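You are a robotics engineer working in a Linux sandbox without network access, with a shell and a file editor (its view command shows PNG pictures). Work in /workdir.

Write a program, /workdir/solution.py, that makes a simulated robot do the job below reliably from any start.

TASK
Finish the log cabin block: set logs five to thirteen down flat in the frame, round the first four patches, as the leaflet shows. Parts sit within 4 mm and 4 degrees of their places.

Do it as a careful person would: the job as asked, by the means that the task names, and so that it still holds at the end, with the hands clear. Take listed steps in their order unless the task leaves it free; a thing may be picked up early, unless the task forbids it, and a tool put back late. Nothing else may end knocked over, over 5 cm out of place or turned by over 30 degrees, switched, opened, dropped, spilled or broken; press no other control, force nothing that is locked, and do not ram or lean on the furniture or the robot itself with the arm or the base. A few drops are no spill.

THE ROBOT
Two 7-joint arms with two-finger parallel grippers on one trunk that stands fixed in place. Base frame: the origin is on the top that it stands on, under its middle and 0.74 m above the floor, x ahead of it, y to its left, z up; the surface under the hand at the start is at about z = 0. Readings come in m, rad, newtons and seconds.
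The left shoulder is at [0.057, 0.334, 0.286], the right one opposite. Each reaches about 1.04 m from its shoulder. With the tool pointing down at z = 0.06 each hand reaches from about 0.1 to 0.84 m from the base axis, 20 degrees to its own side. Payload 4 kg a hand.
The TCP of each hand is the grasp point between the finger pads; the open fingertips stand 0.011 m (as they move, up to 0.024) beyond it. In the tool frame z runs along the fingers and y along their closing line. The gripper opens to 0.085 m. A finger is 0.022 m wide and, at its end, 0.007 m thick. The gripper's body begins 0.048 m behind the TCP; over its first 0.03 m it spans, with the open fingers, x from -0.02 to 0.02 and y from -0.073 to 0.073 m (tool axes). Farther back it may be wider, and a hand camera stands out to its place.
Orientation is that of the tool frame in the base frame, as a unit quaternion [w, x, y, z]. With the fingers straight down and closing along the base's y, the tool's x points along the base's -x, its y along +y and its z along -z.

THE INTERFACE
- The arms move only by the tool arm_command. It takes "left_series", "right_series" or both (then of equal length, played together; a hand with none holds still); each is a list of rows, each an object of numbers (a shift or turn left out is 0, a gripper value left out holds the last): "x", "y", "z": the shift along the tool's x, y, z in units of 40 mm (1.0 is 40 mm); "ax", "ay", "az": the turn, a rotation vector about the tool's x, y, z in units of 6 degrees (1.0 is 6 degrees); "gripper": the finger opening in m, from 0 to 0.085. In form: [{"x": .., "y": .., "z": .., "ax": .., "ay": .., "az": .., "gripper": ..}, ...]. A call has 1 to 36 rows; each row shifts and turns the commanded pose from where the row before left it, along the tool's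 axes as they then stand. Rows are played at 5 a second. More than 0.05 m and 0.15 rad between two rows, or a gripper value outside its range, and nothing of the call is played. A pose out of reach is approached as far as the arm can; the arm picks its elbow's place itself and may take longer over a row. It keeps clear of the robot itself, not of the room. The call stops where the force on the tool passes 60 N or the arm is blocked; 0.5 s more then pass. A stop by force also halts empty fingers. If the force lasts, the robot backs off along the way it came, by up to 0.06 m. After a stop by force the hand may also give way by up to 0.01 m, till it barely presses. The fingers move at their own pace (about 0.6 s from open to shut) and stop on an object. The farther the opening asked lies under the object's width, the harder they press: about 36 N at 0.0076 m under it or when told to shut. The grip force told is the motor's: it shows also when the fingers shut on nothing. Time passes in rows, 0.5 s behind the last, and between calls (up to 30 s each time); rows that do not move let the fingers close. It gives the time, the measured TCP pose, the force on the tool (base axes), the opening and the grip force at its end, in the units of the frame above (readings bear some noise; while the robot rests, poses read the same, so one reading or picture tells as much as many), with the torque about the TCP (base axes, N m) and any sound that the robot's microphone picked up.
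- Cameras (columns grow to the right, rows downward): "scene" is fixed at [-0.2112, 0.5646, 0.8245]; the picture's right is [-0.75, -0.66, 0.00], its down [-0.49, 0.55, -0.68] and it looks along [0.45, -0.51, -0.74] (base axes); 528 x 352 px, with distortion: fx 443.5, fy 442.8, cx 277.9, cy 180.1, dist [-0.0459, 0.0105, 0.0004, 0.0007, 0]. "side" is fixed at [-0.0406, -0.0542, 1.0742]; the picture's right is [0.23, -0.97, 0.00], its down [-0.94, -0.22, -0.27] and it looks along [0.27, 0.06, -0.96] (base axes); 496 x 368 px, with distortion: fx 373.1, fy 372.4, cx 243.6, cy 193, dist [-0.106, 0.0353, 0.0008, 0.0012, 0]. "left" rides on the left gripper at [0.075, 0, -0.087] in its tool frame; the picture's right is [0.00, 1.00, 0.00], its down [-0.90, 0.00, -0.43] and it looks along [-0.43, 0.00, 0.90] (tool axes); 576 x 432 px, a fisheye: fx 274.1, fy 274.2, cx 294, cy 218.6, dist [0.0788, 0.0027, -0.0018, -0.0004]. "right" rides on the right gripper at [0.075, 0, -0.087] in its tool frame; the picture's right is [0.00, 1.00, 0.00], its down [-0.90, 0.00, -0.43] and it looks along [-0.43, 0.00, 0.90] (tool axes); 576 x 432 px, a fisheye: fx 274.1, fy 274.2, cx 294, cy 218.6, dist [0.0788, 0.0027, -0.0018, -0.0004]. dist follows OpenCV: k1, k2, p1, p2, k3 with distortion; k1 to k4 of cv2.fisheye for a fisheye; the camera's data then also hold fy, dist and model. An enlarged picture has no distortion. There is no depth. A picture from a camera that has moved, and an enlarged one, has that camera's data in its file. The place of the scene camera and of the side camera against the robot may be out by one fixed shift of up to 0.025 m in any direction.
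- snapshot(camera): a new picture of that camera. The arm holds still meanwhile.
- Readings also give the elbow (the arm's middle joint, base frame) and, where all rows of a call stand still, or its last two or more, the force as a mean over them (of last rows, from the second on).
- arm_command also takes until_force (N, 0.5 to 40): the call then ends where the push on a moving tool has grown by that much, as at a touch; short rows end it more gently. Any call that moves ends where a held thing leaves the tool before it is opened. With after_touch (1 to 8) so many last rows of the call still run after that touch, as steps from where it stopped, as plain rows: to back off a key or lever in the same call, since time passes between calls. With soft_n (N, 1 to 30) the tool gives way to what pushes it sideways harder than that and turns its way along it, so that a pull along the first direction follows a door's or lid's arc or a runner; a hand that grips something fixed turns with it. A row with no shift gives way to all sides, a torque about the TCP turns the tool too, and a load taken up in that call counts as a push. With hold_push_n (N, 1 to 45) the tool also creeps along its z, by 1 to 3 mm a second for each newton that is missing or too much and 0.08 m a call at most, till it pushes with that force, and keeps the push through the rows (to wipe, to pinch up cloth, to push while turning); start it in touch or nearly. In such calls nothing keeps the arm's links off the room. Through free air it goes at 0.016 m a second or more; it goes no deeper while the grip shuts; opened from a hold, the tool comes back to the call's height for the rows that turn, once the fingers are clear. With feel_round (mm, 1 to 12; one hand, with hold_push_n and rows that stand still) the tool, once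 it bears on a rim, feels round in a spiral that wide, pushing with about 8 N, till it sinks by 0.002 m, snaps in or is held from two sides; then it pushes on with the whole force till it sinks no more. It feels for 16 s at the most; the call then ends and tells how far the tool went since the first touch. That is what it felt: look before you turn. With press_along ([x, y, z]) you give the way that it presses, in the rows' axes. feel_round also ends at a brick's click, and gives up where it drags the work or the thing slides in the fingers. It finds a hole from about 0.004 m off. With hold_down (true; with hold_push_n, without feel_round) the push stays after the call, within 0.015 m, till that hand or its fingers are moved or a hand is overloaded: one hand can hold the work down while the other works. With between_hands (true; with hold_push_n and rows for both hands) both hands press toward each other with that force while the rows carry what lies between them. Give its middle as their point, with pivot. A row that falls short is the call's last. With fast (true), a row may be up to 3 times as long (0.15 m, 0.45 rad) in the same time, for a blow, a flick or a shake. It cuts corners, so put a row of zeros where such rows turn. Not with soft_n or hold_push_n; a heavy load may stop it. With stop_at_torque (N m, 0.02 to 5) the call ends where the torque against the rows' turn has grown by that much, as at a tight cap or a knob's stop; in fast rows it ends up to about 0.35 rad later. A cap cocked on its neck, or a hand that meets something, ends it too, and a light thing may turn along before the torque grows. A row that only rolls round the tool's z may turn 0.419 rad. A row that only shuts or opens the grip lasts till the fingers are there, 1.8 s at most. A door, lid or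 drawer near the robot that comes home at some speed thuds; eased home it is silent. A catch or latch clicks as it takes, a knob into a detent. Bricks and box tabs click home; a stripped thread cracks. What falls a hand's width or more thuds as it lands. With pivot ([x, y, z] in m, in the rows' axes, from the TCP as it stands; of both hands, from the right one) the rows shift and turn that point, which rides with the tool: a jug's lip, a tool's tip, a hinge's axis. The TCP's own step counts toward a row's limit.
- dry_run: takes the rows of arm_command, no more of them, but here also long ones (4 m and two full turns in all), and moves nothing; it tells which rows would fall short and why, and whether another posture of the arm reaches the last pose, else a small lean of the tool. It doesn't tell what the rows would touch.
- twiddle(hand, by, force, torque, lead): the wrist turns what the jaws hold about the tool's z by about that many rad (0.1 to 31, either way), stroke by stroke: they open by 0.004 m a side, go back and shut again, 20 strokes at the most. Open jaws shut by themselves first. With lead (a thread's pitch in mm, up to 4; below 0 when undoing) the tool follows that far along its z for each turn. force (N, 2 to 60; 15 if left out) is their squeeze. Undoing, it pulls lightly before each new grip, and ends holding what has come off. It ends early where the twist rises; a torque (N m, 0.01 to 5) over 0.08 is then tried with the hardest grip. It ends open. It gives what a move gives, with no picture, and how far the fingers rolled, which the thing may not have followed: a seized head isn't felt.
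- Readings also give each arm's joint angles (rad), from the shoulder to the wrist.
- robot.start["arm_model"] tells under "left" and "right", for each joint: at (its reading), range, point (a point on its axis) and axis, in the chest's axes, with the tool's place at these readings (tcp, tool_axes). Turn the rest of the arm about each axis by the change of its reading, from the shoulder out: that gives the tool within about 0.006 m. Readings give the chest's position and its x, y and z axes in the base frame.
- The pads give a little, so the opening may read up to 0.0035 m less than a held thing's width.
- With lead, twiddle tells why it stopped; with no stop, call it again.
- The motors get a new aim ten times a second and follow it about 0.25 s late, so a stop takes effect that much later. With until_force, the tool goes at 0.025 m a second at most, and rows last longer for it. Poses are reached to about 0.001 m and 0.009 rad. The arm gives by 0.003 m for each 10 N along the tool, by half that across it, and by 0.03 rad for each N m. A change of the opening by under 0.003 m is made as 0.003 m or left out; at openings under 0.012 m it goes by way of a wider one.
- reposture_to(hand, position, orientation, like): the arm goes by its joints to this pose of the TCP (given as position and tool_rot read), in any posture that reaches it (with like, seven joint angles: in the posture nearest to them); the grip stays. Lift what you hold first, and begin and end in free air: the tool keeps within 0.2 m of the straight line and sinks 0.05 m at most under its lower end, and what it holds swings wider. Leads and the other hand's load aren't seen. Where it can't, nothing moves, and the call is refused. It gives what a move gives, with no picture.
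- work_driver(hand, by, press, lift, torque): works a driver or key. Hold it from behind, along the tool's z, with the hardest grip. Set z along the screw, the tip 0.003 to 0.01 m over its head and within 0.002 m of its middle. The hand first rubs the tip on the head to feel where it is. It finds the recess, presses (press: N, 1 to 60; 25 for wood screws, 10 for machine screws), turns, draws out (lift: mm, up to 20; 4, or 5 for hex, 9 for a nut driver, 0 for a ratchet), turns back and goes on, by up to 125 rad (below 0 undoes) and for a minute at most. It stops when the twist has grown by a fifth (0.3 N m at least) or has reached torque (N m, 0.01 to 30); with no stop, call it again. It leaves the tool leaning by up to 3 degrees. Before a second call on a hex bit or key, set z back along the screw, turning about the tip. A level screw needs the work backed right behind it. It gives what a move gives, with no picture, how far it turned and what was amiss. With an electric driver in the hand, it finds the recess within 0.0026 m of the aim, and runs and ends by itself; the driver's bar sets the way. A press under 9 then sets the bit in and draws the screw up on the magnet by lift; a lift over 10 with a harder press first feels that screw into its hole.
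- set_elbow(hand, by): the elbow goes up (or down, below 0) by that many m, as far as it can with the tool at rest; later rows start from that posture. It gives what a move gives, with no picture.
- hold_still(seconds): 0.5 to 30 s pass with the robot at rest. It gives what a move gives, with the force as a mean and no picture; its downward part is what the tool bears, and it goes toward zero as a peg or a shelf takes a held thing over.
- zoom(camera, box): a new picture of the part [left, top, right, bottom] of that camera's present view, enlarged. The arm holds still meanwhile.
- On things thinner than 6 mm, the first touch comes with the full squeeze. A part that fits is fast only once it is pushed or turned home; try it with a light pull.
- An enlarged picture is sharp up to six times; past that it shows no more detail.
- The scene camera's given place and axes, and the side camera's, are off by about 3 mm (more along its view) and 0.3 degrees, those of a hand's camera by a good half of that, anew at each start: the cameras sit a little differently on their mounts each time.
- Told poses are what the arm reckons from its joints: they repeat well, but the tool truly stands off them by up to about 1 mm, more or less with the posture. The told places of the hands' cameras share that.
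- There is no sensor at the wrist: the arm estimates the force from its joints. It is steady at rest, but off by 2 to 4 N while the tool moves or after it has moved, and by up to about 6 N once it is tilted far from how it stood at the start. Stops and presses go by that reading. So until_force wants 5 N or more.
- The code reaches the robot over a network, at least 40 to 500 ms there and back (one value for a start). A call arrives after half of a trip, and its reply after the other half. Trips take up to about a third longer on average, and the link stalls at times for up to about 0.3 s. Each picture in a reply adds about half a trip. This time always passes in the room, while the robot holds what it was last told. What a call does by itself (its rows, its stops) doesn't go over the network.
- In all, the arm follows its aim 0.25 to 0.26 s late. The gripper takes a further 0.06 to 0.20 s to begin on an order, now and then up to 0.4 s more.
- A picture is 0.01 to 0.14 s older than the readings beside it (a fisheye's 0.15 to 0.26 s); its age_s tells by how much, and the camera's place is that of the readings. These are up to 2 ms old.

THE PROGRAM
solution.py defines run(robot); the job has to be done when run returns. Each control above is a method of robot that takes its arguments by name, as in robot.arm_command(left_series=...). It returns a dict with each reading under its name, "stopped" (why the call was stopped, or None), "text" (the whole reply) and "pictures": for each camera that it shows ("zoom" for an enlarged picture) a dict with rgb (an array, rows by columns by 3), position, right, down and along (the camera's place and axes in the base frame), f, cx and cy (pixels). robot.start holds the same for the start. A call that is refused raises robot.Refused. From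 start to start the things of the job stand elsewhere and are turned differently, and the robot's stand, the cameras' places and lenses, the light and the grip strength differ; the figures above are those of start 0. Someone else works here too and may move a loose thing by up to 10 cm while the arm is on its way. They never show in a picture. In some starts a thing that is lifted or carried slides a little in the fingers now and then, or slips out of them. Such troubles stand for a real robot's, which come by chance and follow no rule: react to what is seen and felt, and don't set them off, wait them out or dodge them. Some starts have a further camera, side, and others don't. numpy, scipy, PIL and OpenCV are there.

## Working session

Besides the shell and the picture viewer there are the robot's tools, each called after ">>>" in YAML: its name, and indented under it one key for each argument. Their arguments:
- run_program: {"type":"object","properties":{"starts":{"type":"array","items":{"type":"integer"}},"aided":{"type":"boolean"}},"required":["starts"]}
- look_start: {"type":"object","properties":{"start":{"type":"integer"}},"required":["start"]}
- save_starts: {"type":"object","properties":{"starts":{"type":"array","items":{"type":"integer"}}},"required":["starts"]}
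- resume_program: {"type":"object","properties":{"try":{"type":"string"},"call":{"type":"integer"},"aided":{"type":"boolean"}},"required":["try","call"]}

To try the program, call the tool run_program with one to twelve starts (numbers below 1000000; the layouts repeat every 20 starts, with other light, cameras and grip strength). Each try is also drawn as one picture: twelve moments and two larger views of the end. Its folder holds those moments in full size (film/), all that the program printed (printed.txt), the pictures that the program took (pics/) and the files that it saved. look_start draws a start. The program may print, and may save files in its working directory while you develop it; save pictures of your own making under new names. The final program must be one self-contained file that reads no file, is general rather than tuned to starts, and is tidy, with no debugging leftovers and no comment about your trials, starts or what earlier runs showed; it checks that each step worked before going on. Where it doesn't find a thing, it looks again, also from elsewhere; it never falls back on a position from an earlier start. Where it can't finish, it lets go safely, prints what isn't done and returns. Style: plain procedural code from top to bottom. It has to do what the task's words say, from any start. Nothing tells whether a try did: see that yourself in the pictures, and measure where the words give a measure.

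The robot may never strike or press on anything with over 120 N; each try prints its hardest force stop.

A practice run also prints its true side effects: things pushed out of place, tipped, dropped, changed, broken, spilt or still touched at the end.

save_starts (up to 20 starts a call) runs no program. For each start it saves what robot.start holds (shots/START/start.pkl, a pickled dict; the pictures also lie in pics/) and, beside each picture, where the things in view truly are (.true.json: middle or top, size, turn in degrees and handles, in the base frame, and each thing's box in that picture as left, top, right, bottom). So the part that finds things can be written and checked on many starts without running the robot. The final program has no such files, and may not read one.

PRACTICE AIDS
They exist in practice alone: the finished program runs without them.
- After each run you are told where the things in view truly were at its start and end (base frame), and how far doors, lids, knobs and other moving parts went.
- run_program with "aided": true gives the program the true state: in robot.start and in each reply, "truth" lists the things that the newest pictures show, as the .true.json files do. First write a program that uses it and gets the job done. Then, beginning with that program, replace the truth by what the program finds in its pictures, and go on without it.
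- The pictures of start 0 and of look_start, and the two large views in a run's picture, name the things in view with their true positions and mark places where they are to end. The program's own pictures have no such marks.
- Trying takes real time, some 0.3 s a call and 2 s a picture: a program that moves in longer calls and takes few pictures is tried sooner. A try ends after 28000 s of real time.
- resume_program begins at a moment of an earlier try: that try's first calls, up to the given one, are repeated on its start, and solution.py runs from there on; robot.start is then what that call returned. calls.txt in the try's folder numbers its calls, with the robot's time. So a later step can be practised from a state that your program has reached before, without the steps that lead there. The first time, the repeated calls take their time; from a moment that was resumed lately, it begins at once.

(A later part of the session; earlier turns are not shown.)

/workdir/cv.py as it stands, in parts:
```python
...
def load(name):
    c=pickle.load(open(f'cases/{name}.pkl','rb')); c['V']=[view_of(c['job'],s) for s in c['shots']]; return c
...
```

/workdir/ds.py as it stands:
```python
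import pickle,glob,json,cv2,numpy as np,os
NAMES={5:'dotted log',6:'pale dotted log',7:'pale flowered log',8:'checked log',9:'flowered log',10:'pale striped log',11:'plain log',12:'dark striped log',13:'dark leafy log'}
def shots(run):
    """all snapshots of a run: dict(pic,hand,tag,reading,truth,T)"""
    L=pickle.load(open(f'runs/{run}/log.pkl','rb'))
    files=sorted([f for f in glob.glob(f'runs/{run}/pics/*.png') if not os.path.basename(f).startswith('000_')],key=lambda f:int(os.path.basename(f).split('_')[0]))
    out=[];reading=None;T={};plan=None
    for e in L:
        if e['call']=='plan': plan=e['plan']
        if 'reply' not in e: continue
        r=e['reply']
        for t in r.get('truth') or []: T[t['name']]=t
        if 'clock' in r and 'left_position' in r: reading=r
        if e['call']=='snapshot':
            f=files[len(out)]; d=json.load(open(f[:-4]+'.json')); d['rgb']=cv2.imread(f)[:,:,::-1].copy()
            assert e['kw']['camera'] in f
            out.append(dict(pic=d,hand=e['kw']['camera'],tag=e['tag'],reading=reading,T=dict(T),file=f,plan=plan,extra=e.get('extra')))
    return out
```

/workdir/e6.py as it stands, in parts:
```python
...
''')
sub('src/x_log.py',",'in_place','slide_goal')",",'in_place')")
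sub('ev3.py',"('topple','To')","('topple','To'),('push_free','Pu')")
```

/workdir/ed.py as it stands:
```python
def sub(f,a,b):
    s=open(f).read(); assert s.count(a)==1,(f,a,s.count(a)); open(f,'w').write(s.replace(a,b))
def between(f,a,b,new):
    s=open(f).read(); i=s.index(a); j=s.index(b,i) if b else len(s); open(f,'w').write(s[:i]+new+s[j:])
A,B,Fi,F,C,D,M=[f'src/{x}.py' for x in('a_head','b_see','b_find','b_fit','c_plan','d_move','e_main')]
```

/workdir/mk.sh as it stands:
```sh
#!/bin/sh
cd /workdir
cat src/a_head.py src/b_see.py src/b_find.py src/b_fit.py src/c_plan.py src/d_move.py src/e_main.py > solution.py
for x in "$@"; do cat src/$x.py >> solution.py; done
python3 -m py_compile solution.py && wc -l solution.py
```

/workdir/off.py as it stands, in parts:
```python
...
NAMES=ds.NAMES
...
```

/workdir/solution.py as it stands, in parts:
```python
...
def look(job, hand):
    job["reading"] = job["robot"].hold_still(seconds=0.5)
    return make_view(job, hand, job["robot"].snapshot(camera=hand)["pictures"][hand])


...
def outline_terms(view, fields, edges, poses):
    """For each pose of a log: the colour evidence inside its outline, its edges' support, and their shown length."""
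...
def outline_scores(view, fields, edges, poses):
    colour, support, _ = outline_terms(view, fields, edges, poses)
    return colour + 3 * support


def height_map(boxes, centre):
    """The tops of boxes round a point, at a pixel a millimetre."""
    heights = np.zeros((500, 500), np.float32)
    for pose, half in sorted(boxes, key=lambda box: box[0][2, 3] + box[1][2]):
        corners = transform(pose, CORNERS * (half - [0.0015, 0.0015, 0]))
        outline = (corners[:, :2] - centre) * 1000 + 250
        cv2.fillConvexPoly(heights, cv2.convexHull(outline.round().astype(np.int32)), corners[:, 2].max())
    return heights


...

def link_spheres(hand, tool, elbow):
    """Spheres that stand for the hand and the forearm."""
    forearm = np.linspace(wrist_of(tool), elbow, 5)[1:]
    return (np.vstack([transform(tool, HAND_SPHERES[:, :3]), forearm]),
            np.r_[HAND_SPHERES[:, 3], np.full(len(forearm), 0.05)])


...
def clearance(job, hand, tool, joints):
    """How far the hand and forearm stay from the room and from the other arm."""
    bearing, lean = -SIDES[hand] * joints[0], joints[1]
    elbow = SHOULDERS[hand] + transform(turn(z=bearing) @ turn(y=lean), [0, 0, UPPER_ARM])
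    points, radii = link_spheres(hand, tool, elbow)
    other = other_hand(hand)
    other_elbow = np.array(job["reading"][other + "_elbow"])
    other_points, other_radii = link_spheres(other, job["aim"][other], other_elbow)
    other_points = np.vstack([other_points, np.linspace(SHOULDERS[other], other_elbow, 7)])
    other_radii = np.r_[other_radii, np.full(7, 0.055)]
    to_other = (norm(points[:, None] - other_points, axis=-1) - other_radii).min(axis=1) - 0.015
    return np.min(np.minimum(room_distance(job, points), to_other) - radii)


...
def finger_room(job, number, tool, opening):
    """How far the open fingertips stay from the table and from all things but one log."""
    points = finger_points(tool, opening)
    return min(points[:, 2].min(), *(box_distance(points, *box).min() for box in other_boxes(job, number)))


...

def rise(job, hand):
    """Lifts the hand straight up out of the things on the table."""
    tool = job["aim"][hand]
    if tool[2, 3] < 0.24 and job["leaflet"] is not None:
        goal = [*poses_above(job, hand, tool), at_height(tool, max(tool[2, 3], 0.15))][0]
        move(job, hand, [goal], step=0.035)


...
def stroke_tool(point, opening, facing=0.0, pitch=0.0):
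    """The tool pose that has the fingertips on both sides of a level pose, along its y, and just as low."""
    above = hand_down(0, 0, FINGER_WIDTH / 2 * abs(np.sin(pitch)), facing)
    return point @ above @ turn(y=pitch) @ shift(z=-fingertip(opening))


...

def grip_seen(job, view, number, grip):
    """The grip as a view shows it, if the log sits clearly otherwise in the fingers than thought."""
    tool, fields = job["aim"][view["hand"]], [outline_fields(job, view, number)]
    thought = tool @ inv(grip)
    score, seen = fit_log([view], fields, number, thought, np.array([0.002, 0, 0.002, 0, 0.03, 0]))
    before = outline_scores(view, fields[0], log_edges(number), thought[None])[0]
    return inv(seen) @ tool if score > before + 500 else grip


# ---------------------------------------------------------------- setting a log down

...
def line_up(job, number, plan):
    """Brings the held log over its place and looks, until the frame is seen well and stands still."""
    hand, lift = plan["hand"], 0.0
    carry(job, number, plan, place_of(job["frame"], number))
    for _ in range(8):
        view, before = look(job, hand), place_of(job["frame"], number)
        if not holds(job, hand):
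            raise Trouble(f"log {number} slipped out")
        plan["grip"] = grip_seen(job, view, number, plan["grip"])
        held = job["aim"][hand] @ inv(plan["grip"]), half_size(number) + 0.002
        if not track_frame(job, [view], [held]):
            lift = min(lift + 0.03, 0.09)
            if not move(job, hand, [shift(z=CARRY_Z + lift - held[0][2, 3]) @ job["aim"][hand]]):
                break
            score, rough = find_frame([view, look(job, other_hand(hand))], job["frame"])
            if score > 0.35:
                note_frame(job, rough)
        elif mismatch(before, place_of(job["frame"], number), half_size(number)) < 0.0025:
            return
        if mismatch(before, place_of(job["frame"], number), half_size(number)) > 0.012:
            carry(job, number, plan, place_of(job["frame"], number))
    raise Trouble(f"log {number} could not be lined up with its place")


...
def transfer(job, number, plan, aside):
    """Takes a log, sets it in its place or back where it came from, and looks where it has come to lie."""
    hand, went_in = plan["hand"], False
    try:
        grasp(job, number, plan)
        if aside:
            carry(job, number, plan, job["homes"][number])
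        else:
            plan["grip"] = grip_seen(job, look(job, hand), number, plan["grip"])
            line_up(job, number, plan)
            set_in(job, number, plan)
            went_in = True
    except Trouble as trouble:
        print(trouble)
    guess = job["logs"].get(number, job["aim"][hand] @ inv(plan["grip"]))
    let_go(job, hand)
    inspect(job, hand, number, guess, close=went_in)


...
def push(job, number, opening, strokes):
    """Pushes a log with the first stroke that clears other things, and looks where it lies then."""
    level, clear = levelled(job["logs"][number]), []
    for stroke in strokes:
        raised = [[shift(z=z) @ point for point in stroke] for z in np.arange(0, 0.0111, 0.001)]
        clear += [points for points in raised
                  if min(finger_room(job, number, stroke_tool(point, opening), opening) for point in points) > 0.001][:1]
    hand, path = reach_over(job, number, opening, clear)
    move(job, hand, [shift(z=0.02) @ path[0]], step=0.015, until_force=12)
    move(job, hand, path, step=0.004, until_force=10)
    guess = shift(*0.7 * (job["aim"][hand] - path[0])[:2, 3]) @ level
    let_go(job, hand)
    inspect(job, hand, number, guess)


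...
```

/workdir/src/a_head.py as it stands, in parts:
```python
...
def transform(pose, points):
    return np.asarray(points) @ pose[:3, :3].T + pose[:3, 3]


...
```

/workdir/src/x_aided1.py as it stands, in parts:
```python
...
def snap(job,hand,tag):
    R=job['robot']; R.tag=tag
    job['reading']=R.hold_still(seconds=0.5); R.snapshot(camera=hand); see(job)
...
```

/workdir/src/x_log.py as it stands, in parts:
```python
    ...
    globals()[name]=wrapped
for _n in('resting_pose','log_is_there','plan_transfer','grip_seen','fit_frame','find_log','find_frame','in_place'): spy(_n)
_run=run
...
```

```bash
cd /workdir && cat > t50.py <<'E'
"""grip_seen against truth: error of the held log's middle in its own axes, before and after the estimate"""
from off import *
import glob
def gcases(pats):
    for run in sorted(sum((glob.glob(f'runs/{p}*') for p in pats),[])):
        k=-1;T={};rd=None
        for e in pickle.load(open(run+'/log.pkl','rb')):
            r=e.get('reply') or {}
            for t in r.get('truth') or []: T[t['name']]=t
            if e['call']=='snapshot': k+=1; snap=e
            if e['call']=='spy' and e['tag']=='grip_seen':
                n,g=e['args']; h=snap['kw']['camera']; tool=snap['extra']['aim'][h]
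                yield run[5:],k,n,g,e['result'],tool,dict(T[NAMES[n]]),snap['tag']
def off(tool,g,t): return transform(g@inv(tool),t['centre'])*1e3
if __name__=='__main__':
    N=0;ch=0
    for run,k,n,g,res,tool,t,tag in gcases(['019','021','022','023']):
        N+=1; a,b=off(tool,g,t),off(tool,res,t); c=not np.allclose(g,res); ch+=c
        if max(abs(b[0]),abs(a[0]))>2.2 or abs(b[2])>3 or abs(a[2])>3: print(run[4:],f'p{k} n{n}',tag.split()[1][:4],a.round(1),'->',b.round(1) if c else 'kept','T',t['tilt'])
    print(N,ch)
E
python3 t50.py
```

```text
start62 p30 n7 tran [-2.3 -0.2  0. ] -> kept T 0
start62 p49 n9 line [-0.7 -0.1 -4. ] -> [-0.8 -0.1  1.7] T 0
start62 p81 n13 line [-0.   0.6  3. ] -> [0.3 0.6 2.5] T 2
start63 p67 n11 line [ 1.  -0.3 -0. ] -> [-0.5 -0.3  3.1] T 0
start64 p62 n9 tran [-0.4  0.5  0. ] -> [0.1 0.5 4.3] T 0
start64 p63 n9 line [-0.5 -0.3  5. ] -> kept T 2
start64 p87 n12 line [-0.5 -1.2 -0. ] -> [ 0.6 -1.2  4.9] T 0
start65 p39 n8 line [-1.  -0.6  0. ] -> [-1.6 -0.6 -4.5] T 0
start65 p68 n11 tran [-0.2  0.4  0. ] -> [-0.7  0.4  5.1] T 0
start65 p69 n11 line [-0.8  1.1  5. ] -> [0.7 1.1 2.4] T 1
start65 p76 n12 tran [-1.   0.3 -0. ] -> [2.  0.3 3.3] T 0
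start65 p77 n12 line [ 2.6 -0.5  3. ] -> kept T 9
start65 p85 n13 line [0.1 1.4 0. ] -> [0.1 1.4 6.3] T 0
start66 p95 n13 tran [ 0.9 -0.3  0. ] -> [ 0.7 -0.3  3.8] T 0
start66 p96 n13 line [ 0.8 -0.5  3. ] -> kept T 2
start67 p15 n5 line [-1.2  1.2  1. ] -> [0.5 1.2 4.6] T 0
start67 p70 n12 tran [ 1. -0. -0.] -> [ 1.1 -0.   5.1] T 0
start67 p71 n12 line [ 1.6 -0.1  5. ] -> kept T 4
start67 p82 n13 tran [-0.7 -0.8  0. ] -> [-0.9 -0.8  3.1] T 0
start68 p15 n5 line [ 0.2  0.1 -4. ] -> kept T 0
start68 p26 n6 line [ 0.9  0.1 -5. ] -> kept T 1
start68 p57 n10 tran [0.6 0.4 0. ] -> [1.  0.4 4.1] T 0
start68 p58 n10 line [ 1.4 -0.4  4. ] -> [ 0.  -0.4 -1.2] T 3
start68 p66 n11 line [-0.2  0.1  0. ] -> [0.3 0.1 3.7] T 0
start68 p73 n12 tran [ 0.2  0.2 -0. ] -> [0.9 0.2 7.7] T 0
start68 p74 n12 line [1.  0.8 8. ] -> kept T 3
start68 p81 n13 tran [-0.3 -0.1  0. ] -> [-0.5 -0.1  4.7] T 0
start68 p82 n13 line [-0.3  0.7  5. ] -> [-0.9  0.7  4.6] T 2
start69 p23 n6 line [-1.   0.9 -4. ] -> kept T 0
start69 p61 n10 line [-1.2  0.1  2. ] -> [-0.4  0.1  4.7] T 2
start69 p88 n13 tran [-0.6  0.2  0. ] -> [0.4 0.2 5.7] T 0
start69 p89 n13 line [-0.   0.3  6. ] -> [-0.9  0.3  7.7] T 2
start70 p31 n7 line [0.2 0.2 0. ] -> [-0.3  0.2  3.2] T 0
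start70 p78 n13 tran [0.6 0.5 0. ] -> [0.3 0.5 4.4] T 0
start70 p79 n13 line [0.  0.1 4. ] -> [-0.1  0.1  3.9] T 2
start71 p30 n7 tran [ 0.9 -0.1  0. ] -> [ 0.7 -0.1  4.1] T 0
start71 p31 n7 line [0.1 0.6 4. ] -> kept T 4
start71 p39 n8 line [-1.1  0.2 -5. ] -> [-1.5  0.2 -4.6] T 0
start71 p46 n9 tran [-0.3  0.5  0. ] -> [0.1 0.5 5.3] T 0
start71 p47 n9 line [ 1.  -0.2  6. ] -> kept T 3
start71 p82 n13 tran [-0.5  0.1  0. ] -> [-0.8  0.1  3.9] T 0
start71 p83 n13 line [-1.5  0.2  5. ] -> [-0.8  0.2  3.9] T 1
start72 p50 n9 tran [0.5 0.9 0. ] -> [0.4 0.9 3.4] T 0
start72 p75 n12 line [0.1 0.1 0. ] -> [-1.   0.1 -3. ] T 0
start72 p82 n13 tran [0.1 0.9 0. ] -> [1.1 0.9 9. ] T 0
start72 p83 n13 line [ 0.5 -0.5  8. ] -> [-0.  -0.5  3.9] T 1
start73 p50 n9 tran [ 0.2 -0.4  0. ] -> [ 0.1 -0.4  7.3] T 0
start73 p51 n9 line [-0.2 -0.4  7. ] -> kept T 3
start73 p58 n10 tran [-0.2 -0.2  0. ] -> [ 0.7 -0.2  4.2] T 0
start73 p59 n10 line [ 1.4 -0.4  4. ] -> kept T 3
start73 p79 n12 tran [-0.4  0.4  0. ] -> [0.5 0.4 3.5] T 1
start73 p80 n12 line [0.2 0.2 4. ] -> kept T 2
start73 p87 n13 tran [-1.3  0.6  0. ] -> [0.4 0.6 7.7] T 0
start73 p88 n13 line [0.6 0.6 8. ] -> [-2.   0.6  6.9] T 0
start74 p47 n9 line [-1.3  0.6 -2. ] -> [4.  0.6 3.7] T 1
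start74 p59 n10 line [ 1.   0.4 -4. ] -> [0.6 0.4 0.2] T 0
start74 p66 n11 tran [-0.   0.1  0. ] -> [ 1.3  0.1 -3.1] T 0
start74 p67 n11 line [ 0.8 -0.8 -3. ] -> [-1.  -0.8 -0.5] T 3
start74 p75 n12 line [ 1.3 -0.2  0. ] -> [-0.2 -0.2  4.4] T 4
start74 p82 n13 tran [-0.3 -0.2 -1. ] -> [ 1.4 -0.2  8. ] T 0
start74 p83 n13 line [ 2.3 -0.4  9. ] -> [-1.2 -0.4  7.5] T 0
start75 p46 n9 tran [0.3 0.5 0. ] -> [0.5 0.5 3.2] T 0
start75 p63 n11 line [0.1 0.6 2. ] -> [-1.1  0.6  4.5] T 1
start75 p71 n12 line [ 0.2 -0.6 -1. ] -> [ 0.5 -0.6  3.7] T 0
start76 p39 n8 line [-0.1 -0.2  0. ] -> [-0.4 -0.2  4.1] T 0
start76 p47 n9 line [-2.2  0.1  2. ] -> [-0.9  0.1  3.3] T 0
start76 p63 n11 line [ 0.9  0.1 -0. ] -> [ 1.8  0.1 -3.6] T 0
start76 p71 n12 line [0.2 0.2 0. ] -> [1.1 0.2 4.2] T 0
start76 p78 n13 tran [-0.6  0.4  0. ] -> [0.1 0.4 8.6] T 0
start76 p79 n13 line [-1.  -0.4  9. ] -> [-1.3 -0.4  7.3] T 1
start77 p22 n6 tran [-2.2  0.9  0. ] -> kept T 0
start77 p38 n8 tran [-2.3 -0.5  0. ] -> kept T 0
start77 p39 n8 line [-3.1 -0.4  0. ] -> kept T 0
start77 p46 n9 tran [-1.4  0.7  0. ] -> [-0.8  0.7  3. ] T 0
start77 p73 n11 tran [-1.8  0.5  0. ] -> [-2.5  0.5  2. ] T 1
start77 p89 n13 tran [-2.3  0.6  0. ] -> [-1.9  0.6  3.1] T 0
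start77 p90 n13 line [0.2 1.2 3. ] -> [1.1 1.2 8.3] T 1
start78 p34 n7 tran [0.  0.3 0. ] -> [-1.8  0.3 -3.5] T 0
start78 p35 n7 line [-2.   0.7 -3. ] -> [-4.2  0.7  3.1] T 5
start78 p79 n12 line [ 0.5 -0.4 -4. ] -> [ 2.1 -0.4 -1.9] T 0
start78 p86 n13 tran [-0.6 -0.2  0. ] -> [-0.5 -0.2  3.8] T 0
start78 p87 n13 line [-0.4 -0.1  4. ] -> [-1.1 -0.1  6.2] T 2
start79 p46 n9 tran [-0.1 -0.8  0. ] -> [ 1.  -0.8  6.5] T 0
start79 p47 n9 line [ 1.4 -0.4  6.6] -> kept T 0
start79 p62 n11 tran [0.3 0.3 0. ] -> [0.7 0.3 3.7] T 0
start79 p63 n11 line [0.6 0.  4. ] -> [1.1 0.  6.6] T 0
start79 p74 n12 tran [ 1.1  0.1 -0. ] -> [1.1 0.1 4.4] T 0
start79 p75 n12 line [ 1.9 -0.8  5. ] -> kept T 3
start79 p82 n13 tran [ 0.5 -0.3  0. ] -> [-0.2 -0.3  4.6] T 0
start79 p83 n13 line [-0.5 -0.1  4. ] -> [-0.6 -0.1  3.2] T 4
start80 p62 n11 tran [ 0.9  0.6 -4. ] -> [0.7 0.6 0.2] T 0
start80 p71 n12 line [-0.6 -0.1 -0. ] -> [-1.1 -0.1  3.7] T 0
start80 p78 n13 tran [1. 1. 0.] -> [0.8 1.  4.3] T 0
start80 p79 n13 line [0.7 0.1 4. ] -> [-0.6  0.1  1.7] T 2
start81 p55 n10 line [-0.4 -0.   0. ] -> [-0.1 -0.   4.3] T 0
start81 p62 n11 tran [0.2 0.3 0. ] -> [-2.5  0.3  4.7] T 0
start81 p63 n11 line [-2.8  0.4  5. ] -> [-1.6  0.4  4.4] T 3
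start81 p70 n12 tran [ 0.8 -0.1  0. ] -> [-2.  -0.1  9.5] T 0
start81 p71 n12 line [-1.7 -0.6  9. ] -> [ 3.8 -0.6 -0.5] T 1
362 125
```

```bash
cd /workdir && cat > t51.py <<'E'
from t50 import *
A=[];plan=None
for run,k,n,g,res,tool,t,tag in gcases(['013','014','015','019','021','022','023']):
    if 'line' not in tag: plan=g; first=off(tool,g,t); A.append(first); x=first; w='lift'
    else:
        x=off(tool,plan,t); w='line'; A.append(x)
    pitch=np.degrees(np.arcsin((tool@inv(plan))[2,0])); tl=min(t['tilt'],180-t['tilt'])
    if abs(x[0])>2.4 or abs(x[2])>1.6 or abs(tl-abs(pitch))>1.6: print(run,f'p{k} n{n}',w,x.round(1),'tilt',tl,'thought',round(pitch),'est',off(tool,res,t).round(1))
A=np.array(A); print(len(A),A.mean(0),A.std(0))
E
python3 t51.py
```

```text
013_start45 p111 n6 line [-1.8 -0.7 -5.8] tilt 0 thought 0 est [-1.5 -0.7  1.4]
013_start45 p147 n9 lift [-0.5 -0.4  1. ] tilt 3 thought 1 est [ 0.1 -0.4  1.7]
014_start54 p35 n6 line [ 0.7 -0.3 -2. ] tilt 0 thought 0 est [ 0.7 -0.3 -2. ]
014_start57 p14 n5 lift [-0.4  0.7 -5. ] tilt 0 thought 0 est [-0.6  0.7 -0.2]
014_start57 p48 n7 lift [-1.7 -0.4  1. ] tilt 3 thought 0 est [-1.7 -0.4  1. ]
014_start57 p49 n7 line [-2.2 -0.6  0. ] tilt 3 thought 0 est [-2.2 -0.6  0. ]
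015_start58 p105 n11 line [-0.3  0.1 -2. ] tilt 0 thought 0 est [ 2.6  0.1 -7.2]
015_start61 p74 n8 lift [ 1.8 -0.  -2. ] tilt 1 thought 0 est [ 0.9 -0.   1.7]
015_start61 p75 n8 line [ 1.5  0.2 -1.7] tilt 1 thought 0 est [0.7 0.2 2. ]
019_start62 p49 n9 line [-0.7 -0.1 -4. ] tilt 0 thought 0 est [-0.8 -0.1  1.7]
021_start67 p47 n9 line [ 1.7  0.2 -1.9] tilt 1 thought 0 est [1.2 0.2 1. ]
021_start68 p15 n5 line [ 0.2  0.1 -4. ] tilt 0 thought 0 est [ 0.2  0.1 -4. ]
021_start68 p26 n6 line [ 0.9  0.1 -5. ] tilt 1 thought 0 est [ 0.9  0.1 -5. ]
021_start69 p23 n6 line [-1.   0.9 -4. ] tilt 0 thought 0 est [-1.   0.9 -4. ]
021_start71 p39 n8 line [-1.1  0.2 -5. ] tilt 0 thought 0 est [-1.5  0.2 -4.6]
022_start74 p15 n5 line [-0.2 -0.3 -2. ] tilt 0 thought 0 est [-0.2 -0.3 -2. ]
022_start74 p47 n9 line [-1.3  0.6 -2. ] tilt 1 thought 0 est [4.  0.6 3.7]
022_start74 p59 n10 line [ 1.   0.4 -4. ] tilt 0 thought 0 est [0.6 0.4 0.2]
022_start74 p74 n12 lift [ 0.1 -0.8 -2. ] tilt 0 thought 0 est [ 1.8 -0.8 -0.2]
022_start74 p75 n12 line [-0.4 -0.2 -1.8] tilt 4 thought -4 est [-0.2 -0.2  4.4]
022_start77 p39 n8 line [-3.1 -0.4  0. ] tilt 0 thought 0 est [-3.1 -0.4  0. ]
023_start78 p79 n12 line [ 0.5 -0.4 -4. ] tilt 0 thought 0 est [ 2.1 -0.4 -1.9]
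023_start79 p15 n5 line [ 0.5  0.4 -2. ] tilt 0 thought 0 est [ 0.5  0.4 -2. ]
023_start80 p62 n11 lift [ 0.9  0.6 -4. ] tilt 0 thought 0 est [0.7 0.6 0.2]
023_start80 p63 n11 line [ 1.5  0.3 -6.2] tilt 0 thought 0 est [-0.1  0.3  1.9]
513 [-0.08  0.11 -0.21] [0.79 0.56 0.82]
```

```bash
cd /workdir && python3 - <<'E'
from ed import *
between(M,'def grip_seen','# ---------------------------------------------------------------- setting a log down','')
sub(M,'''        plan["grip"] = grip_seen(job, view, number, plan["grip"])\n''','')
sub(M,'''            plan["grip"] = grip_seen(job, look(job, hand), number, plan["grip"])\n''','')
sub('src/x_log.py',"'grip_seen',","")
E
./mk.sh; awk 'length>120{print FILENAME": "FNR": "length}' src/[a-e]_*.py
cat > lint.py <<'E'
import ast,collections
src=open('solution.py').read(); t=ast.parse(src)
loads=collections.Counter(n.id for n in ast.walk(t) if isinstance(n,ast.Name) and isinstance(n.ctx,ast.Load))
for n in t.body:
    names=[n.name] if isinstance(n,(ast.FunctionDef,ast.ClassDef)) else [x.id for x in ast.walk(n) if isinstance(x,ast.Name) and isinstance(x.ctx,ast.Store)] if isinstance(n,ast.Assign) else [(a.asname or a.name) for a in n.names] if isinstance(n,(ast.Import,ast.ImportFrom)) else []
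    for k in names:
        if loads[k]==0 and k!='run': print('unused',k)
top={n.name for n in t.body if isinstance(n,ast.FunctionDef)}
for f in t.body:
    if isinstance(f,ast.FunctionDef):
        L={n.id for n in ast.walk(f) if isinstance(n,ast.Name) and isinstance(n.ctx,ast.Load)}
        S={n.id for n in ast.walk(f) if isinstance(n,ast.Name) and isinstance(n.ctx,ast.Store)}|{a.arg for a in f.args.args}
        if S-L-{'_'}: print(f.name,'unused local',S-L-{'_'})
        if S&top: print(f.name,'shadows',S&top)
E
python3 lint.py; grep -n "outline_scores" solution.py
```

```text
1375 solution.py
src/e_main.py: 341: 121
fit_log shadows {'rise'}
link_spheres unused local {'hand'}
sweep shadows {'rise'}
carry_path shadows {'rise'}
525:def outline_scores(view, fields, edges, poses):
575:        return sum(outline_scores(view, field, edges, poses) for view, field in zip(views, fields)) - cost, poses
```

```bash
cd /workdir && python3 - <<'E'
from ed import *
import re
s=open(D).read(); s=s.replace("def rise(job, hand)","def lift_clear(job, hand)").replace("    rise(job, hand)","    lift_clear(job, hand)"); open(D,'w').write(s)
sub(C,"def link_spheres(hand, tool, elbow)","def link_spheres(tool, elbow)")
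sub(C,"link_spheres(hand, tool, elbow)","link_spheres(tool, elbow)")
sub(C,"link_spheres(other, job","link_spheres(job")
between(F,"def outline_scores","def height_map","")
sub(F,"""        return sum(outline_scores(view, field, edges, poses) for view, field in zip(views, fields)) - cost, poses
""","""        colour, support, _ = np.sum([outline_terms(*seen, edges, poses) for seen in zip(views, fields)], axis=0)
        return colour + 3 * support - cost, poses
""")
sub(M,"""        clear += [points for points in raised
                  if min(finger_room(job, number, stroke_tool(point, opening), opening) for point in points) > 0.001][:1]
""","""        rooms = [min(finger_room(job, number, stroke_tool(at, opening), opening) for at in points) for points in raised]
        clear += [points for points, room in zip(raised, rooms) if room > 0.001][:1]
""")
E
./mk.sh; awk 'length>120{print FILENAME": "FNR": "length}' src/[a-e]_*.py; python3 lint.py; grep -n "rise(" solution.py; cat t41.py; python3 t41.py 00; python3 t41.py 01; ls runs/023_start78 runs/023_start78/film | tr '\n' ' '
```

```text
1371 solution.py
"""when did the leaflet, trays or frame move?"""
from off import *
import glob
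for run in sorted(sum((glob.glob(f'runs/{a}*') for a in sys.argv[1:]),[])):
    last={}; i=0; tag=''
    for e in pickle.load(open(run+'/log.pkl','rb')):
        if e['call']=='spy': continue
        i+=1
        for t in (e.get('reply') or {}).get('truth') or []:
            if t['name'] in NAMES.values(): continue
            p=np.r_[t['centre'][:2],t['yaw']/500]
            if t['name'] in last and norm(p-last[t['name']][0])>0.0035: print(run[5:],t['name'],last[t['name']][1],'->',i,e['tag'][:30],(p-last[t['name']][0])*[1e3,1e3,500]); last[t['name']]=p,i
            last[t['name']]=(last.get(t['name'],(p,))[0],i)
015_start58 log cabin leaflet 69 -> 70 5 line_up<transfer [ 3.  0. -1.]
015_start61 log cabin leaflet 68 -> 69 5 line_up<transfer [10.  1. -3.]
015_start61 log cabin leaflet 520 -> 521 10 line_up<transfer [11.  1.  3.]
runs/023_start78: calls.txt film film.png log.pkl pics printed.txt solution.py  runs/023_start78/film: 00_0s.png 01_60s.png 02_103s.png 03_150s.png 04_188s.png 05_247s.png 06_300s.png 07_379s.png 08_483s.png 09_600s.png 10_740s.png 11_914s.png Traceback (most recent call last):
  File "/workdir/t41.py", line 6, in <module>
    for e in pickle.load(open(run+'/log.pkl','rb')):
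                         ~~~~^^^^^^^^^^^^^^^^^^^^^
FileNotFoundError: [Errno 2] No such file or directory: 'runs/002_start1/log.pkl'
```

>>> run_program:
  starts: [201,204,206,209,213,217]

```text
start 201: the program ran to its end; ended at 907 s after 375 calls; force stops 0; side effects: none; picture: runs/024_start201/film.png
truly, at the start (base frame, m): block frame middle [0.351, -0.048, 0.017], turned -90.0 degrees; pale flowered log middle [0.13, 0.019, 0.008], turned -131.0 degrees; dark striped log middle [0.256, 0.294, 0.016], turned -91.0 degrees; dotted log middle [0.339, 0.227, 0.016], turned 86.0 degrees; pale striped log middle [0.411, 0.274, 0.016], turned -92.0 degrees; checked log middle [0.473, 0.266, 0.016], turned -89.0 degrees; flowered log middle [0.253, -0.343, 0.016], turned -86.0 degrees; pale dotted log middle [0.315, -0.332, 0.016], turned -89.0 degrees; dark leafy log middle [0.377, -0.338, 0.016], turned -87.0 degrees; plain log middle [0.438, -0.327, 0.016], turned -90.0 degrees; blue log tray middle [0.349, 0.27, 0.006], turned -90.0 degrees; log cabin leaflet middle [0.634, -0.002, 0.133], turned -90.0 degrees; teal log tray middle [0.346, -0.335, 0.006], turned -88.0 degrees
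truly, at the end (base frame, m): block frame middle [0.351, -0.048, 0.017], turned -90.0 degrees; pale flowered log middle [0.336, 0.017, 0.026], turned 180.0 degrees; dark striped log middle [0.449, -0.033, 0.026], turned -90.0 degrees; dotted log middle [0.351, -0.084, 0.026], turned -1.0 degrees; pale striped log middle [0.253, -0.048, 0.026], turned -90.0 degrees; checked log middle [0.418, -0.034, 0.026], turned -91.0 degrees; flowered log middle [0.351, -0.116, 0.026], turned 0.0 degrees; pale dotted log middle [0.285, -0.048, 0.026], turned -90.0 degrees; dark leafy log middle [0.351, -0.147, 0.026], turned 0.0 degrees; plain log middle [0.335, 0.05, 0.026], turned -1.0 degrees

start 204: the program ran to its end; ended at 796 s after 391 calls; force stops 0; side effects: none; picture: runs/024_start204/film.png
truly, at the start (base frame, m): block frame middle [0.325, -0.027, 0.017], turned 90.0 degrees; pale flowered log middle [0.028, 0.156, 0.008], turned 102.0 degrees; dark striped log middle [0.287, 0.274, 0.016], turned -91.0 degrees; dotted log middle [0.359, 0.253, 0.016], turned 89.0 degrees; pale striped log middle [0.411, 0.274, 0.016], turned -92.0 degrees; checked log middle [0.473, 0.266, 0.016], turned -89.0 degrees; flowered log middle [0.082, -0.152, 0.008], turned -100.0 degrees; pale dotted log middle [0.318, -0.326, 0.016], turned -91.0 degrees; dark leafy log middle [0.38, -0.334, 0.016], turned -89.0 degrees; plain log middle [0.459, -0.306, 0.016], turned 87.0 degrees; log cabin leaflet middle [0.636, -0.04, 0.133], turned -91.0 degrees; blue log tray middle [0.349, 0.27, 0.006], turned -90.0 degrees; teal log tray middle [0.349, -0.33, 0.006], turned -90.0 degrees
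truly, at the end (base frame, m): block frame middle [0.325, -0.027, 0.017], turned 90.0 degrees; pale flowered log middle [0.34, -0.093, 0.026], turned 0.0 degrees; dark striped log middle [0.227, -0.042, 0.026], turned -90.0 degrees; dotted log middle [0.325, 0.007, 0.026], turned 0.0 degrees; pale striped log middle [0.423, -0.027, 0.026], turned -90.0 degrees; checked log middle [0.258, -0.042, 0.026], turned -90.0 degrees; flowered log middle [0.325, 0.04, 0.026], turned 0.0 degrees; pale dotted log middle [0.391, -0.027, 0.026], turned -90.0 degrees; dark leafy log middle [0.325, 0.072, 0.026], turned -1.0 degrees; plain log middle [0.34, -0.125, 0.026], turned 180.0 degrees
log 9 was moved

start 206: the program ran to its end; ended at 852 s after 391 calls; force stops 0; side effects: none; picture: runs/024_start206/film.png
truly, at the start (base frame, m): block frame middle [0.258, 0.068, 0.017], turned -97.0 degrees; pale flowered log middle [0.175, 0.366, 0.016], turned -88.0 degrees; dark striped log middle [0.237, 0.374, 0.016], turned -91.0 degrees; dotted log middle [0.299, 0.366, 0.016], turned -90.0 degrees; pale striped log middle [0.361, 0.374, 0.016], turned -92.0 degrees; checked log middle [0.566, 0.387, 0.008], turned 130.0 degrees; flowered log middle [0.19, -0.257, 0.016], turned -85.0 degrees; pale dotted log middle [0.251, -0.245, 0.016], turned -87.0 degrees; dark leafy log middle [0.314, -0.248, 0.016], turned -86.0 degrees; plain log middle [0.375, -0.236, 0.016], turned -88.0 degrees; log cabin leaflet middle [0.576, 0.062, 0.133], turned -88.0 degrees; blue log tray middle [0.299, 0.37, 0.006], turned -90.0 degrees; teal log tray middle [0.282, -0.247, 0.006], turned -86.0 degrees
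truly, at the end (base frame, m): block frame middle [0.258, 0.068, 0.017], turned -97.0 degrees; pale flowered log middle [0.249, 0.136, 0.026], turned 173.0 degrees; dark striped log middle [0.357, 0.072, 0.026], turned -97.0 degrees; dotted log middle [0.253, 0.033, 0.026], turned 173.0 degrees; pale striped log middle [0.16, 0.08, 0.026], turned -97.0 degrees; checked log middle [0.325, 0.076, 0.026], turned 83.0 degrees; flowered log middle [0.249, 0.001, 0.026], turned -7.0 degrees; pale dotted log middle [0.191, 0.076, 0.026], turned -97.0 degrees; dark leafy log middle [0.246, -0.03, 0.026], turned -7.0 degrees; plain log middle [0.253, 0.167, 0.026], turned -7.0 degrees
log 11 was moved

start 209: the program ran to its end; ended at 200 s after 71 calls; force stops 0; side effects: none; picture: runs/024_start209/film.png
truly, at the start (base frame, m): block frame middle [0.277, 0.12, 0.017], turned -3.0 degrees; pale flowered log middle [0.156, 0.434, 0.016], turned -86.0 degrees; dark striped log middle [0.218, 0.445, 0.016], turned -88.0 degrees; dotted log middle [0.28, 0.44, 0.016], turned -87.0 degrees; pale striped log middle [0.448, 0.158, 0.008], turned -90.0 degrees; checked log middle [0.404, 0.445, 0.016], turned -86.0 degrees; flowered log middle [0.467, -0.201, 0.008], turned -94.0 degrees; pale dotted log middle [0.258, -0.165, 0.016], turned -91.0 degrees; dark leafy log middle [0.32, -0.173, 0.016], turned -89.0 degrees; plain log middle [0.382, -0.164, 0.016], turned -92.0 degrees; log cabin leaflet middle [0.582, 0.137, 0.133], turned -91.0 degrees; teal log tray middle [0.289, -0.169, 0.006], turned -90.0 degrees; blue log tray middle [0.28, 0.444, 0.006], turned -87.0 degrees
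truly, at the end (base frame, m): block frame middle [0.277, 0.12, 0.017], turned -3.0 degrees; pale flowered log middle [0.156, 0.434, 0.016], turned -86.0 degrees; dark striped log middle [0.218, 0.445, 0.016], turned -88.0 degrees; dotted log middle [0.28, 0.44, 0.016], turned -87.0 degrees; pale striped log middle [0.448, 0.158, 0.008], turned -90.0 degrees; checked log middle [0.404, 0.445, 0.016], turned -86.0 degrees; flowered log middle [0.467, -0.201, 0.008], turned -94.0 degrees; pale dotted log middle [0.258, -0.165, 0.016], turned -91.0 degrees; dark leafy log middle [0.32, -0.173, 0.016], turned -89.0 degrees; plain log middle [0.382, -0.164, 0.016], turned -92.0 degrees
Stopped: the right camera did not get a steady view of the frame. Not laid: logs [5, 6, 7, 8, 9, 10, 11, 12, 13].

start 213: the program ran to its end; ended at 800 s after 393 calls; force stops 0; side effects: none; picture: runs/024_start213/film.png
truly, at the start (base frame, m): block frame middle [0.298, -0.037, 0.017], turned -86.0 degrees; pale flowered log middle [0.093, 0.206, 0.008], turned 41.0 degrees; dark striped log middle [0.287, 0.274, 0.016], turned -91.0 degrees; dotted log middle [0.349, 0.266, 0.016], turned -89.0 degrees; pale striped log middle [0.411, 0.274, 0.016], turned -92.0 degrees; checked log middle [0.473, 0.266, 0.016], turned -89.0 degrees; flowered log middle [0.246, -0.373, 0.016], turned -88.0 degrees; pale dotted log middle [0.308, -0.365, 0.016], turned -91.0 degrees; dark leafy log middle [0.37, -0.372, 0.016], turned -89.0 degrees; plain log middle [0.444, -0.379, 0.016], turned 74.0 degrees; teal log tray middle [0.339, -0.368, 0.006], turned -90.0 degrees; log cabin leaflet middle [0.628, -0.058, 0.133], turned -87.0 degrees; blue log tray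 middle [0.349, 0.27, 0.006], turned -90.0 degrees
truly, at the end (base frame, m): block frame middle [0.298, -0.037, 0.017], turned -86.0 degrees; pale flowered log middle [0.277, 0.029, 0.026], turned 4.0 degrees; dark striped log middle [0.395, -0.013, 0.026], turned -86.0 degrees; dotted log middle [0.3, -0.071, 0.026], turned -175.0 degrees; pale striped log middle [0.2, -0.044, 0.026], turned -85.0 degrees; checked log middle [0.363, -0.016, 0.026], turned -86.0 degrees; flowered log middle [0.303, -0.103, 0.026], turned 4.0 degrees; pale dotted log middle [0.231, -0.042, 0.026], turned -86.0 degrees; dark leafy log middle [0.306, -0.134, 0.026], turned 4.0 degrees; plain log middle [0.275, 0.06, 0.026], turned -176.0 degrees
log 9 did not get to its place

start 217: the program ran to its end; ended at 745 s after 372 calls; force stops 0; side effects: none; picture: runs/024_start217/film.png
truly, at the start (base frame, m): block frame middle [0.349, -0.043, 0.017], turned -89.0 degrees; pale flowered log middle [0.164, 0.182, 0.008], turned 78.0 degrees; dark striped log middle [0.287, 0.295, 0.016], turned -90.0 degrees; dotted log middle [0.349, 0.288, 0.016], turned -89.0 degrees; pale striped log middle [0.434, 0.255, 0.016], turned 102.0 degrees; checked log middle [0.236, 0.267, 0.016], turned -93.0 degrees; flowered log middle [0.245, -0.338, 0.016], turned -102.0 degrees; pale dotted log middle [0.307, -0.344, 0.016], turned -104.0 degrees; dark leafy log middle [0.366, -0.367, 0.016], turned -103.0 degrees; plain log middle [0.428, -0.373, 0.016], turned -105.0 degrees; blue log tray middle [0.349, 0.292, 0.006], turned -89.0 degrees; log cabin leaflet middle [0.629, -0.03, 0.133], turned -90.0 degrees; teal log tray middle [0.337, -0.356, 0.006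], turned -103.0 degrees
truly, at the end (base frame, m): block frame middle [0.349, -0.043, 0.017], turned -89.0 degrees; pale flowered log middle [0.332, 0.023, 0.026], turned 1.0 degrees; dark striped log middle [0.447, -0.026, 0.026], turned -88.0 degrees; dotted log middle [0.35, -0.078, 0.026], turned -179.0 degrees; pale striped log middle [0.252, -0.046, 0.026], turned 91.0 degrees; checked log middle [0.416, -0.027, 0.026], turned -88.0 degrees; flowered log middle [0.35, -0.11, 0.026], turned 2.0 degrees; pale dotted log middle [0.283, -0.045, 0.026], turned -89.0 degrees; dark leafy log middle [0.351, -0.142, 0.026], turned 1.0 degrees; plain log middle [0.331, 0.055, 0.026], turned 2.0 degrees
```

```bash
cd /workdir && cut -c1-90 runs/024_start209/calls.txt | awk '{printf "%s:%s ",$1,$4}'; echo; python3 - <<'E'
import json,glob,numpy as np,cv2
ims=[]
for f in sorted(glob.glob('runs/024_start209/pics/*.json')):
    if 'true' in f or '/000_' in f: continue
    d=json.load(open(f)); print(f.split('/')[-1][:-5],np.round(d['position'],2),end='; ')
    if 'right' in f and d['position'][2]<0.5: ims.append(cv2.imread(f[:-4]+'png'))
ims=ims[:2]+[cv2.imread(sorted(glob.glob('runs/024_start209/pics/*_left.png'))[1])]
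cv2.imwrite('v/a.png',cv2.resize(np.hstack(ims),None,fx=.8,fy=.8,interpolation=cv2.INTER_AREA))
E
```

```text
1:reposture_to 2:arm_command 3:reposture_to 4:arm_command 5:hold_still 6:snapshot 7:hold_still 8:snapshot 9:reposture_to 10:arm_command 11:hold_still 12:snapshot 13:arm_command 14:reposture_to 15:arm_command 16:hold_still 17:snapshot 18:arm_command 19:reposture_to 20:arm_command 21:hold_still 22:snapshot 23:arm_command 24:reposture_to 25:arm_command 26:hold_still 27:snapshot 28:hold_still 29:snapshot 30:reposture_to 31:arm_command 32:hold_still 33:snapshot 34:arm_command 35:reposture_to 36:arm_command 37:hold_still 38:snapshot 39:arm_command 40:reposture_to 41:arm_command 42:hold_still 43:snapshot 44:arm_command 45:reposture_to 46:arm_command 47:hold_still 48:snapshot 49:hold_still 50:snapshot 51:reposture_to 52:arm_command 53:hold_still 54:snapshot 55:arm_command 56:reposture_to 57:arm_command 58:hold_still 59:snapshot 60:arm_command 61:reposture_to 62:arm_command 63:hold_still 64:snapshot 65:arm_command 66:reposture_to 67:arm_command 68:hold_still 69:snapshot 70:hold_still 71:snapshot 
008_left [0.34 0.37 0.59]; 010_right [ 0.34 -0.38  0.59]; 015_left [0.27 0.05 0.28]; 022_left [0.35 0.13 0.28]; 029_left [0.27 0.2  0.28]; 036_left [0.34 0.37 0.59]; 038_right [ 0.34 -0.38  0.59]; 043_right [0.28 0.19 0.28]; 049_right [0.35 0.12 0.28]; 055_right [0.28 0.04 0.28]; 061_left [0.34 0.37 0.59]; 063_right [ 0.34 -0.38  0.59]; 068_right [0.28 0.19 0.28]; 074_right [0.35 0.12 0.28]; 080_right [0.28 0.04 0.28]; 086_left [0.34 0.37 0.59]; 088_right [ 0.34 -0.38  0.59]; 
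```

View /workdir/v/a.png

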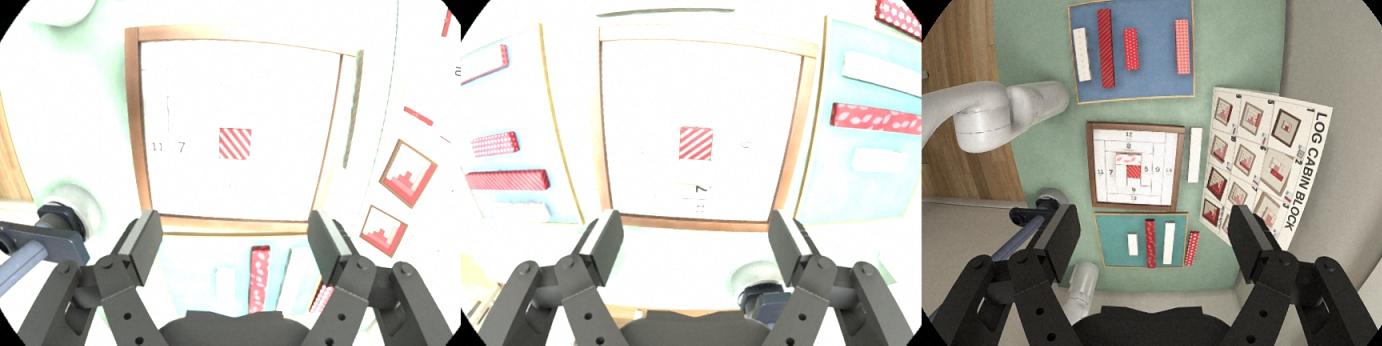

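```bash
cd /workdir && ls runs/024_start209/pics | grep -v json | head -8 | tr '\n' ' '; cat runs/024_start209/pics/010_right.json | cut -c1-700; python3 - <<'E'
import json,glob,numpy as np,cv2
P='runs/024_start209/pics/'
for f in sorted(glob.glob(P+'*_right.png')):
    im=cv2.imread(f); print(f[-13:-10],int(np.median(im)),round((im.min(axis=2)>245).mean(),2),end=' | ')
fs=[f for f in (P+'000_right.png',P+'010_right.png',P+'088_right.png') if glob.glob(f)]
cv2.imwrite('v/a.png',cv2.resize(np.hstack([cv2.imread(f) for f in fs]),None,fx=.8,fy=.8,interpolation=cv2.INTER_AREA))
E
```

```text
000_left.png 000_right.png 000_scene.png 000_side.png 008_left.png 010_right.png 015_left.png 022_left.png {"position": [0.3403, -0.3758, 0.5869], "right": [-1.0, -0.0012, -0.0002], "down": [-0.0011, 0.9015, 0.4327], "along": [-0.0003, 0.4327, -0.9015], "f": 274.1, "cx": 294.0, "cy": 218.6, "fy": 274.2, "dist": [0.0788, 0.0027, -0.0018, -0.0004], "model": "fisheye", "age_s": 0.156}
000 254 0.63 | 010 253 0.52 | 038 254 0.62 | 043 254 0.63 | 049 254 0.6 | 055 254 0.61 | 063 254 0.64 | 068 254 0.61 | 074 254 0.62 | 080 254 0.64 | 088 254 0.67 | 
```

View /workdir/v/a.png

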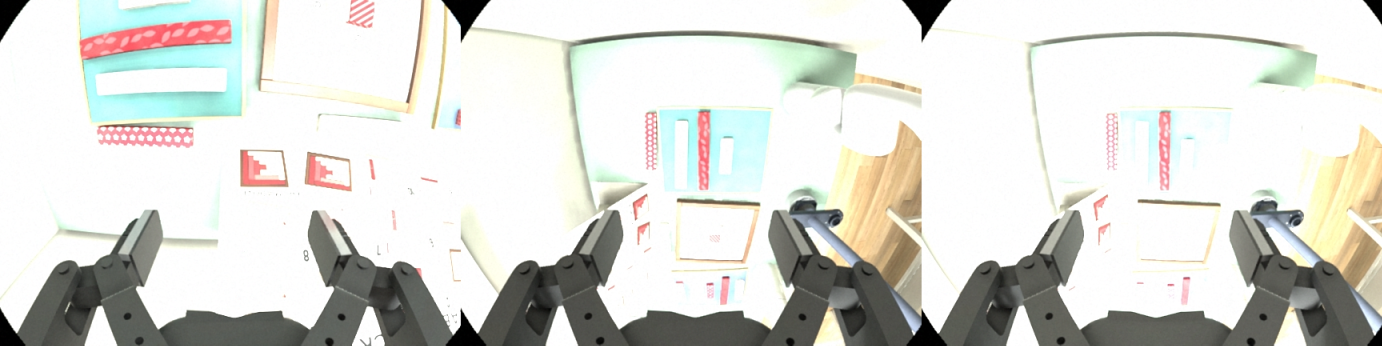

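>>> save_starts:
  starts: [300,301,302,303,304,305,306,307,308,309,310,311,312,313,314,315,316,317,318,319]

```text
shots/300: start.pkl, pics/000_scene.true.json, pics/000_right.true.json, pics/000_left.true.json, pics/000_side.true.json
shots/301: start.pkl, pics/000_scene.true.json, pics/000_right.true.json, pics/000_left.true.json, pics/000_side.true.json
shots/302: start.pkl, pics/000_scene.true.json, pics/000_right.true.json, pics/000_left.true.json, pics/000_side.true.json
shots/303: start.pkl, pics/000_scene.true.json, pics/000_right.true.json, pics/000_left.true.json, pics/000_side.true.json
shots/304: start.pkl, pics/000_scene.true.json, pics/000_right.true.json, pics/000_left.true.json, pics/000_side.true.json
shots/305: start.pkl, pics/000_scene.true.json, pics/000_right.true.json, pics/000_left.true.json, pics/000_side.true.json
shots/306: start.pkl, pics/000_scene.true.json, pics/000_right.true.json, pics/000_left.true.json, pics/000_side.true.json
shots/307: start.pkl, pics/000_scene.true.json, pics/000_right.true.json, pics/000_left.true.json, pics/000_side.true.json
shots/308: start.pkl, pics/000_scene.true.json, pics/000_right.true.json, pics/000_left.true.json, pics/000_side.true.json
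shots/309: start.pkl, pics/000_scene.true.json, pics/000_right.true.json, pics/000_left.true.json, pics/000_side.true.json
shots/310: start.pkl, pics/000_scene.true.json, pics/000_right.true.json, pics/000_left.true.json, pics/000_side.true.json
shots/311: start.pkl, pics/000_scene.true.json, pics/000_right.true.json, pics/000_left.true.json, pics/000_side.true.json
shots/312: start.pkl, pics/000_scene.true.json, pics/000_right.true.json, pics/000_left.true.json, pics/000_side.true.json
shots/313: start.pkl, pics/000_scene.true.json, pics/000_right.true.json, pics/000_left.true.json, pics/000_side.true.json
shots/314: start.pkl, pics/000_scene.true.json, pics/000_right.true.json, pics/000_left.true.json, pics/000_side.true.json
shots/315: start.pkl, pics/000_scene.true.json, pics/000_right.true.json, pics/000_left.true.json, pics/000_side.true.json
shots/316: start.pkl, pics/000_scene.true.json, pics/000_right.true.json, pics/000_left.true.json, pics/000_side.true.json
shots/317: start.pkl, pics/000_scene.true.json, pics/000_right.true.json, pics/000_left.true.json, pics/000_side.true.json
shots/318: start.pkl, pics/000_scene.true.json, pics/000_right.true.json, pics/000_left.true.json, pics/000_side.true.json
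shots/319: start.pkl, pics/000_scene.true.json, pics/000_right.true.json, pics/000_left.true.json, pics/000_side.true.json
```

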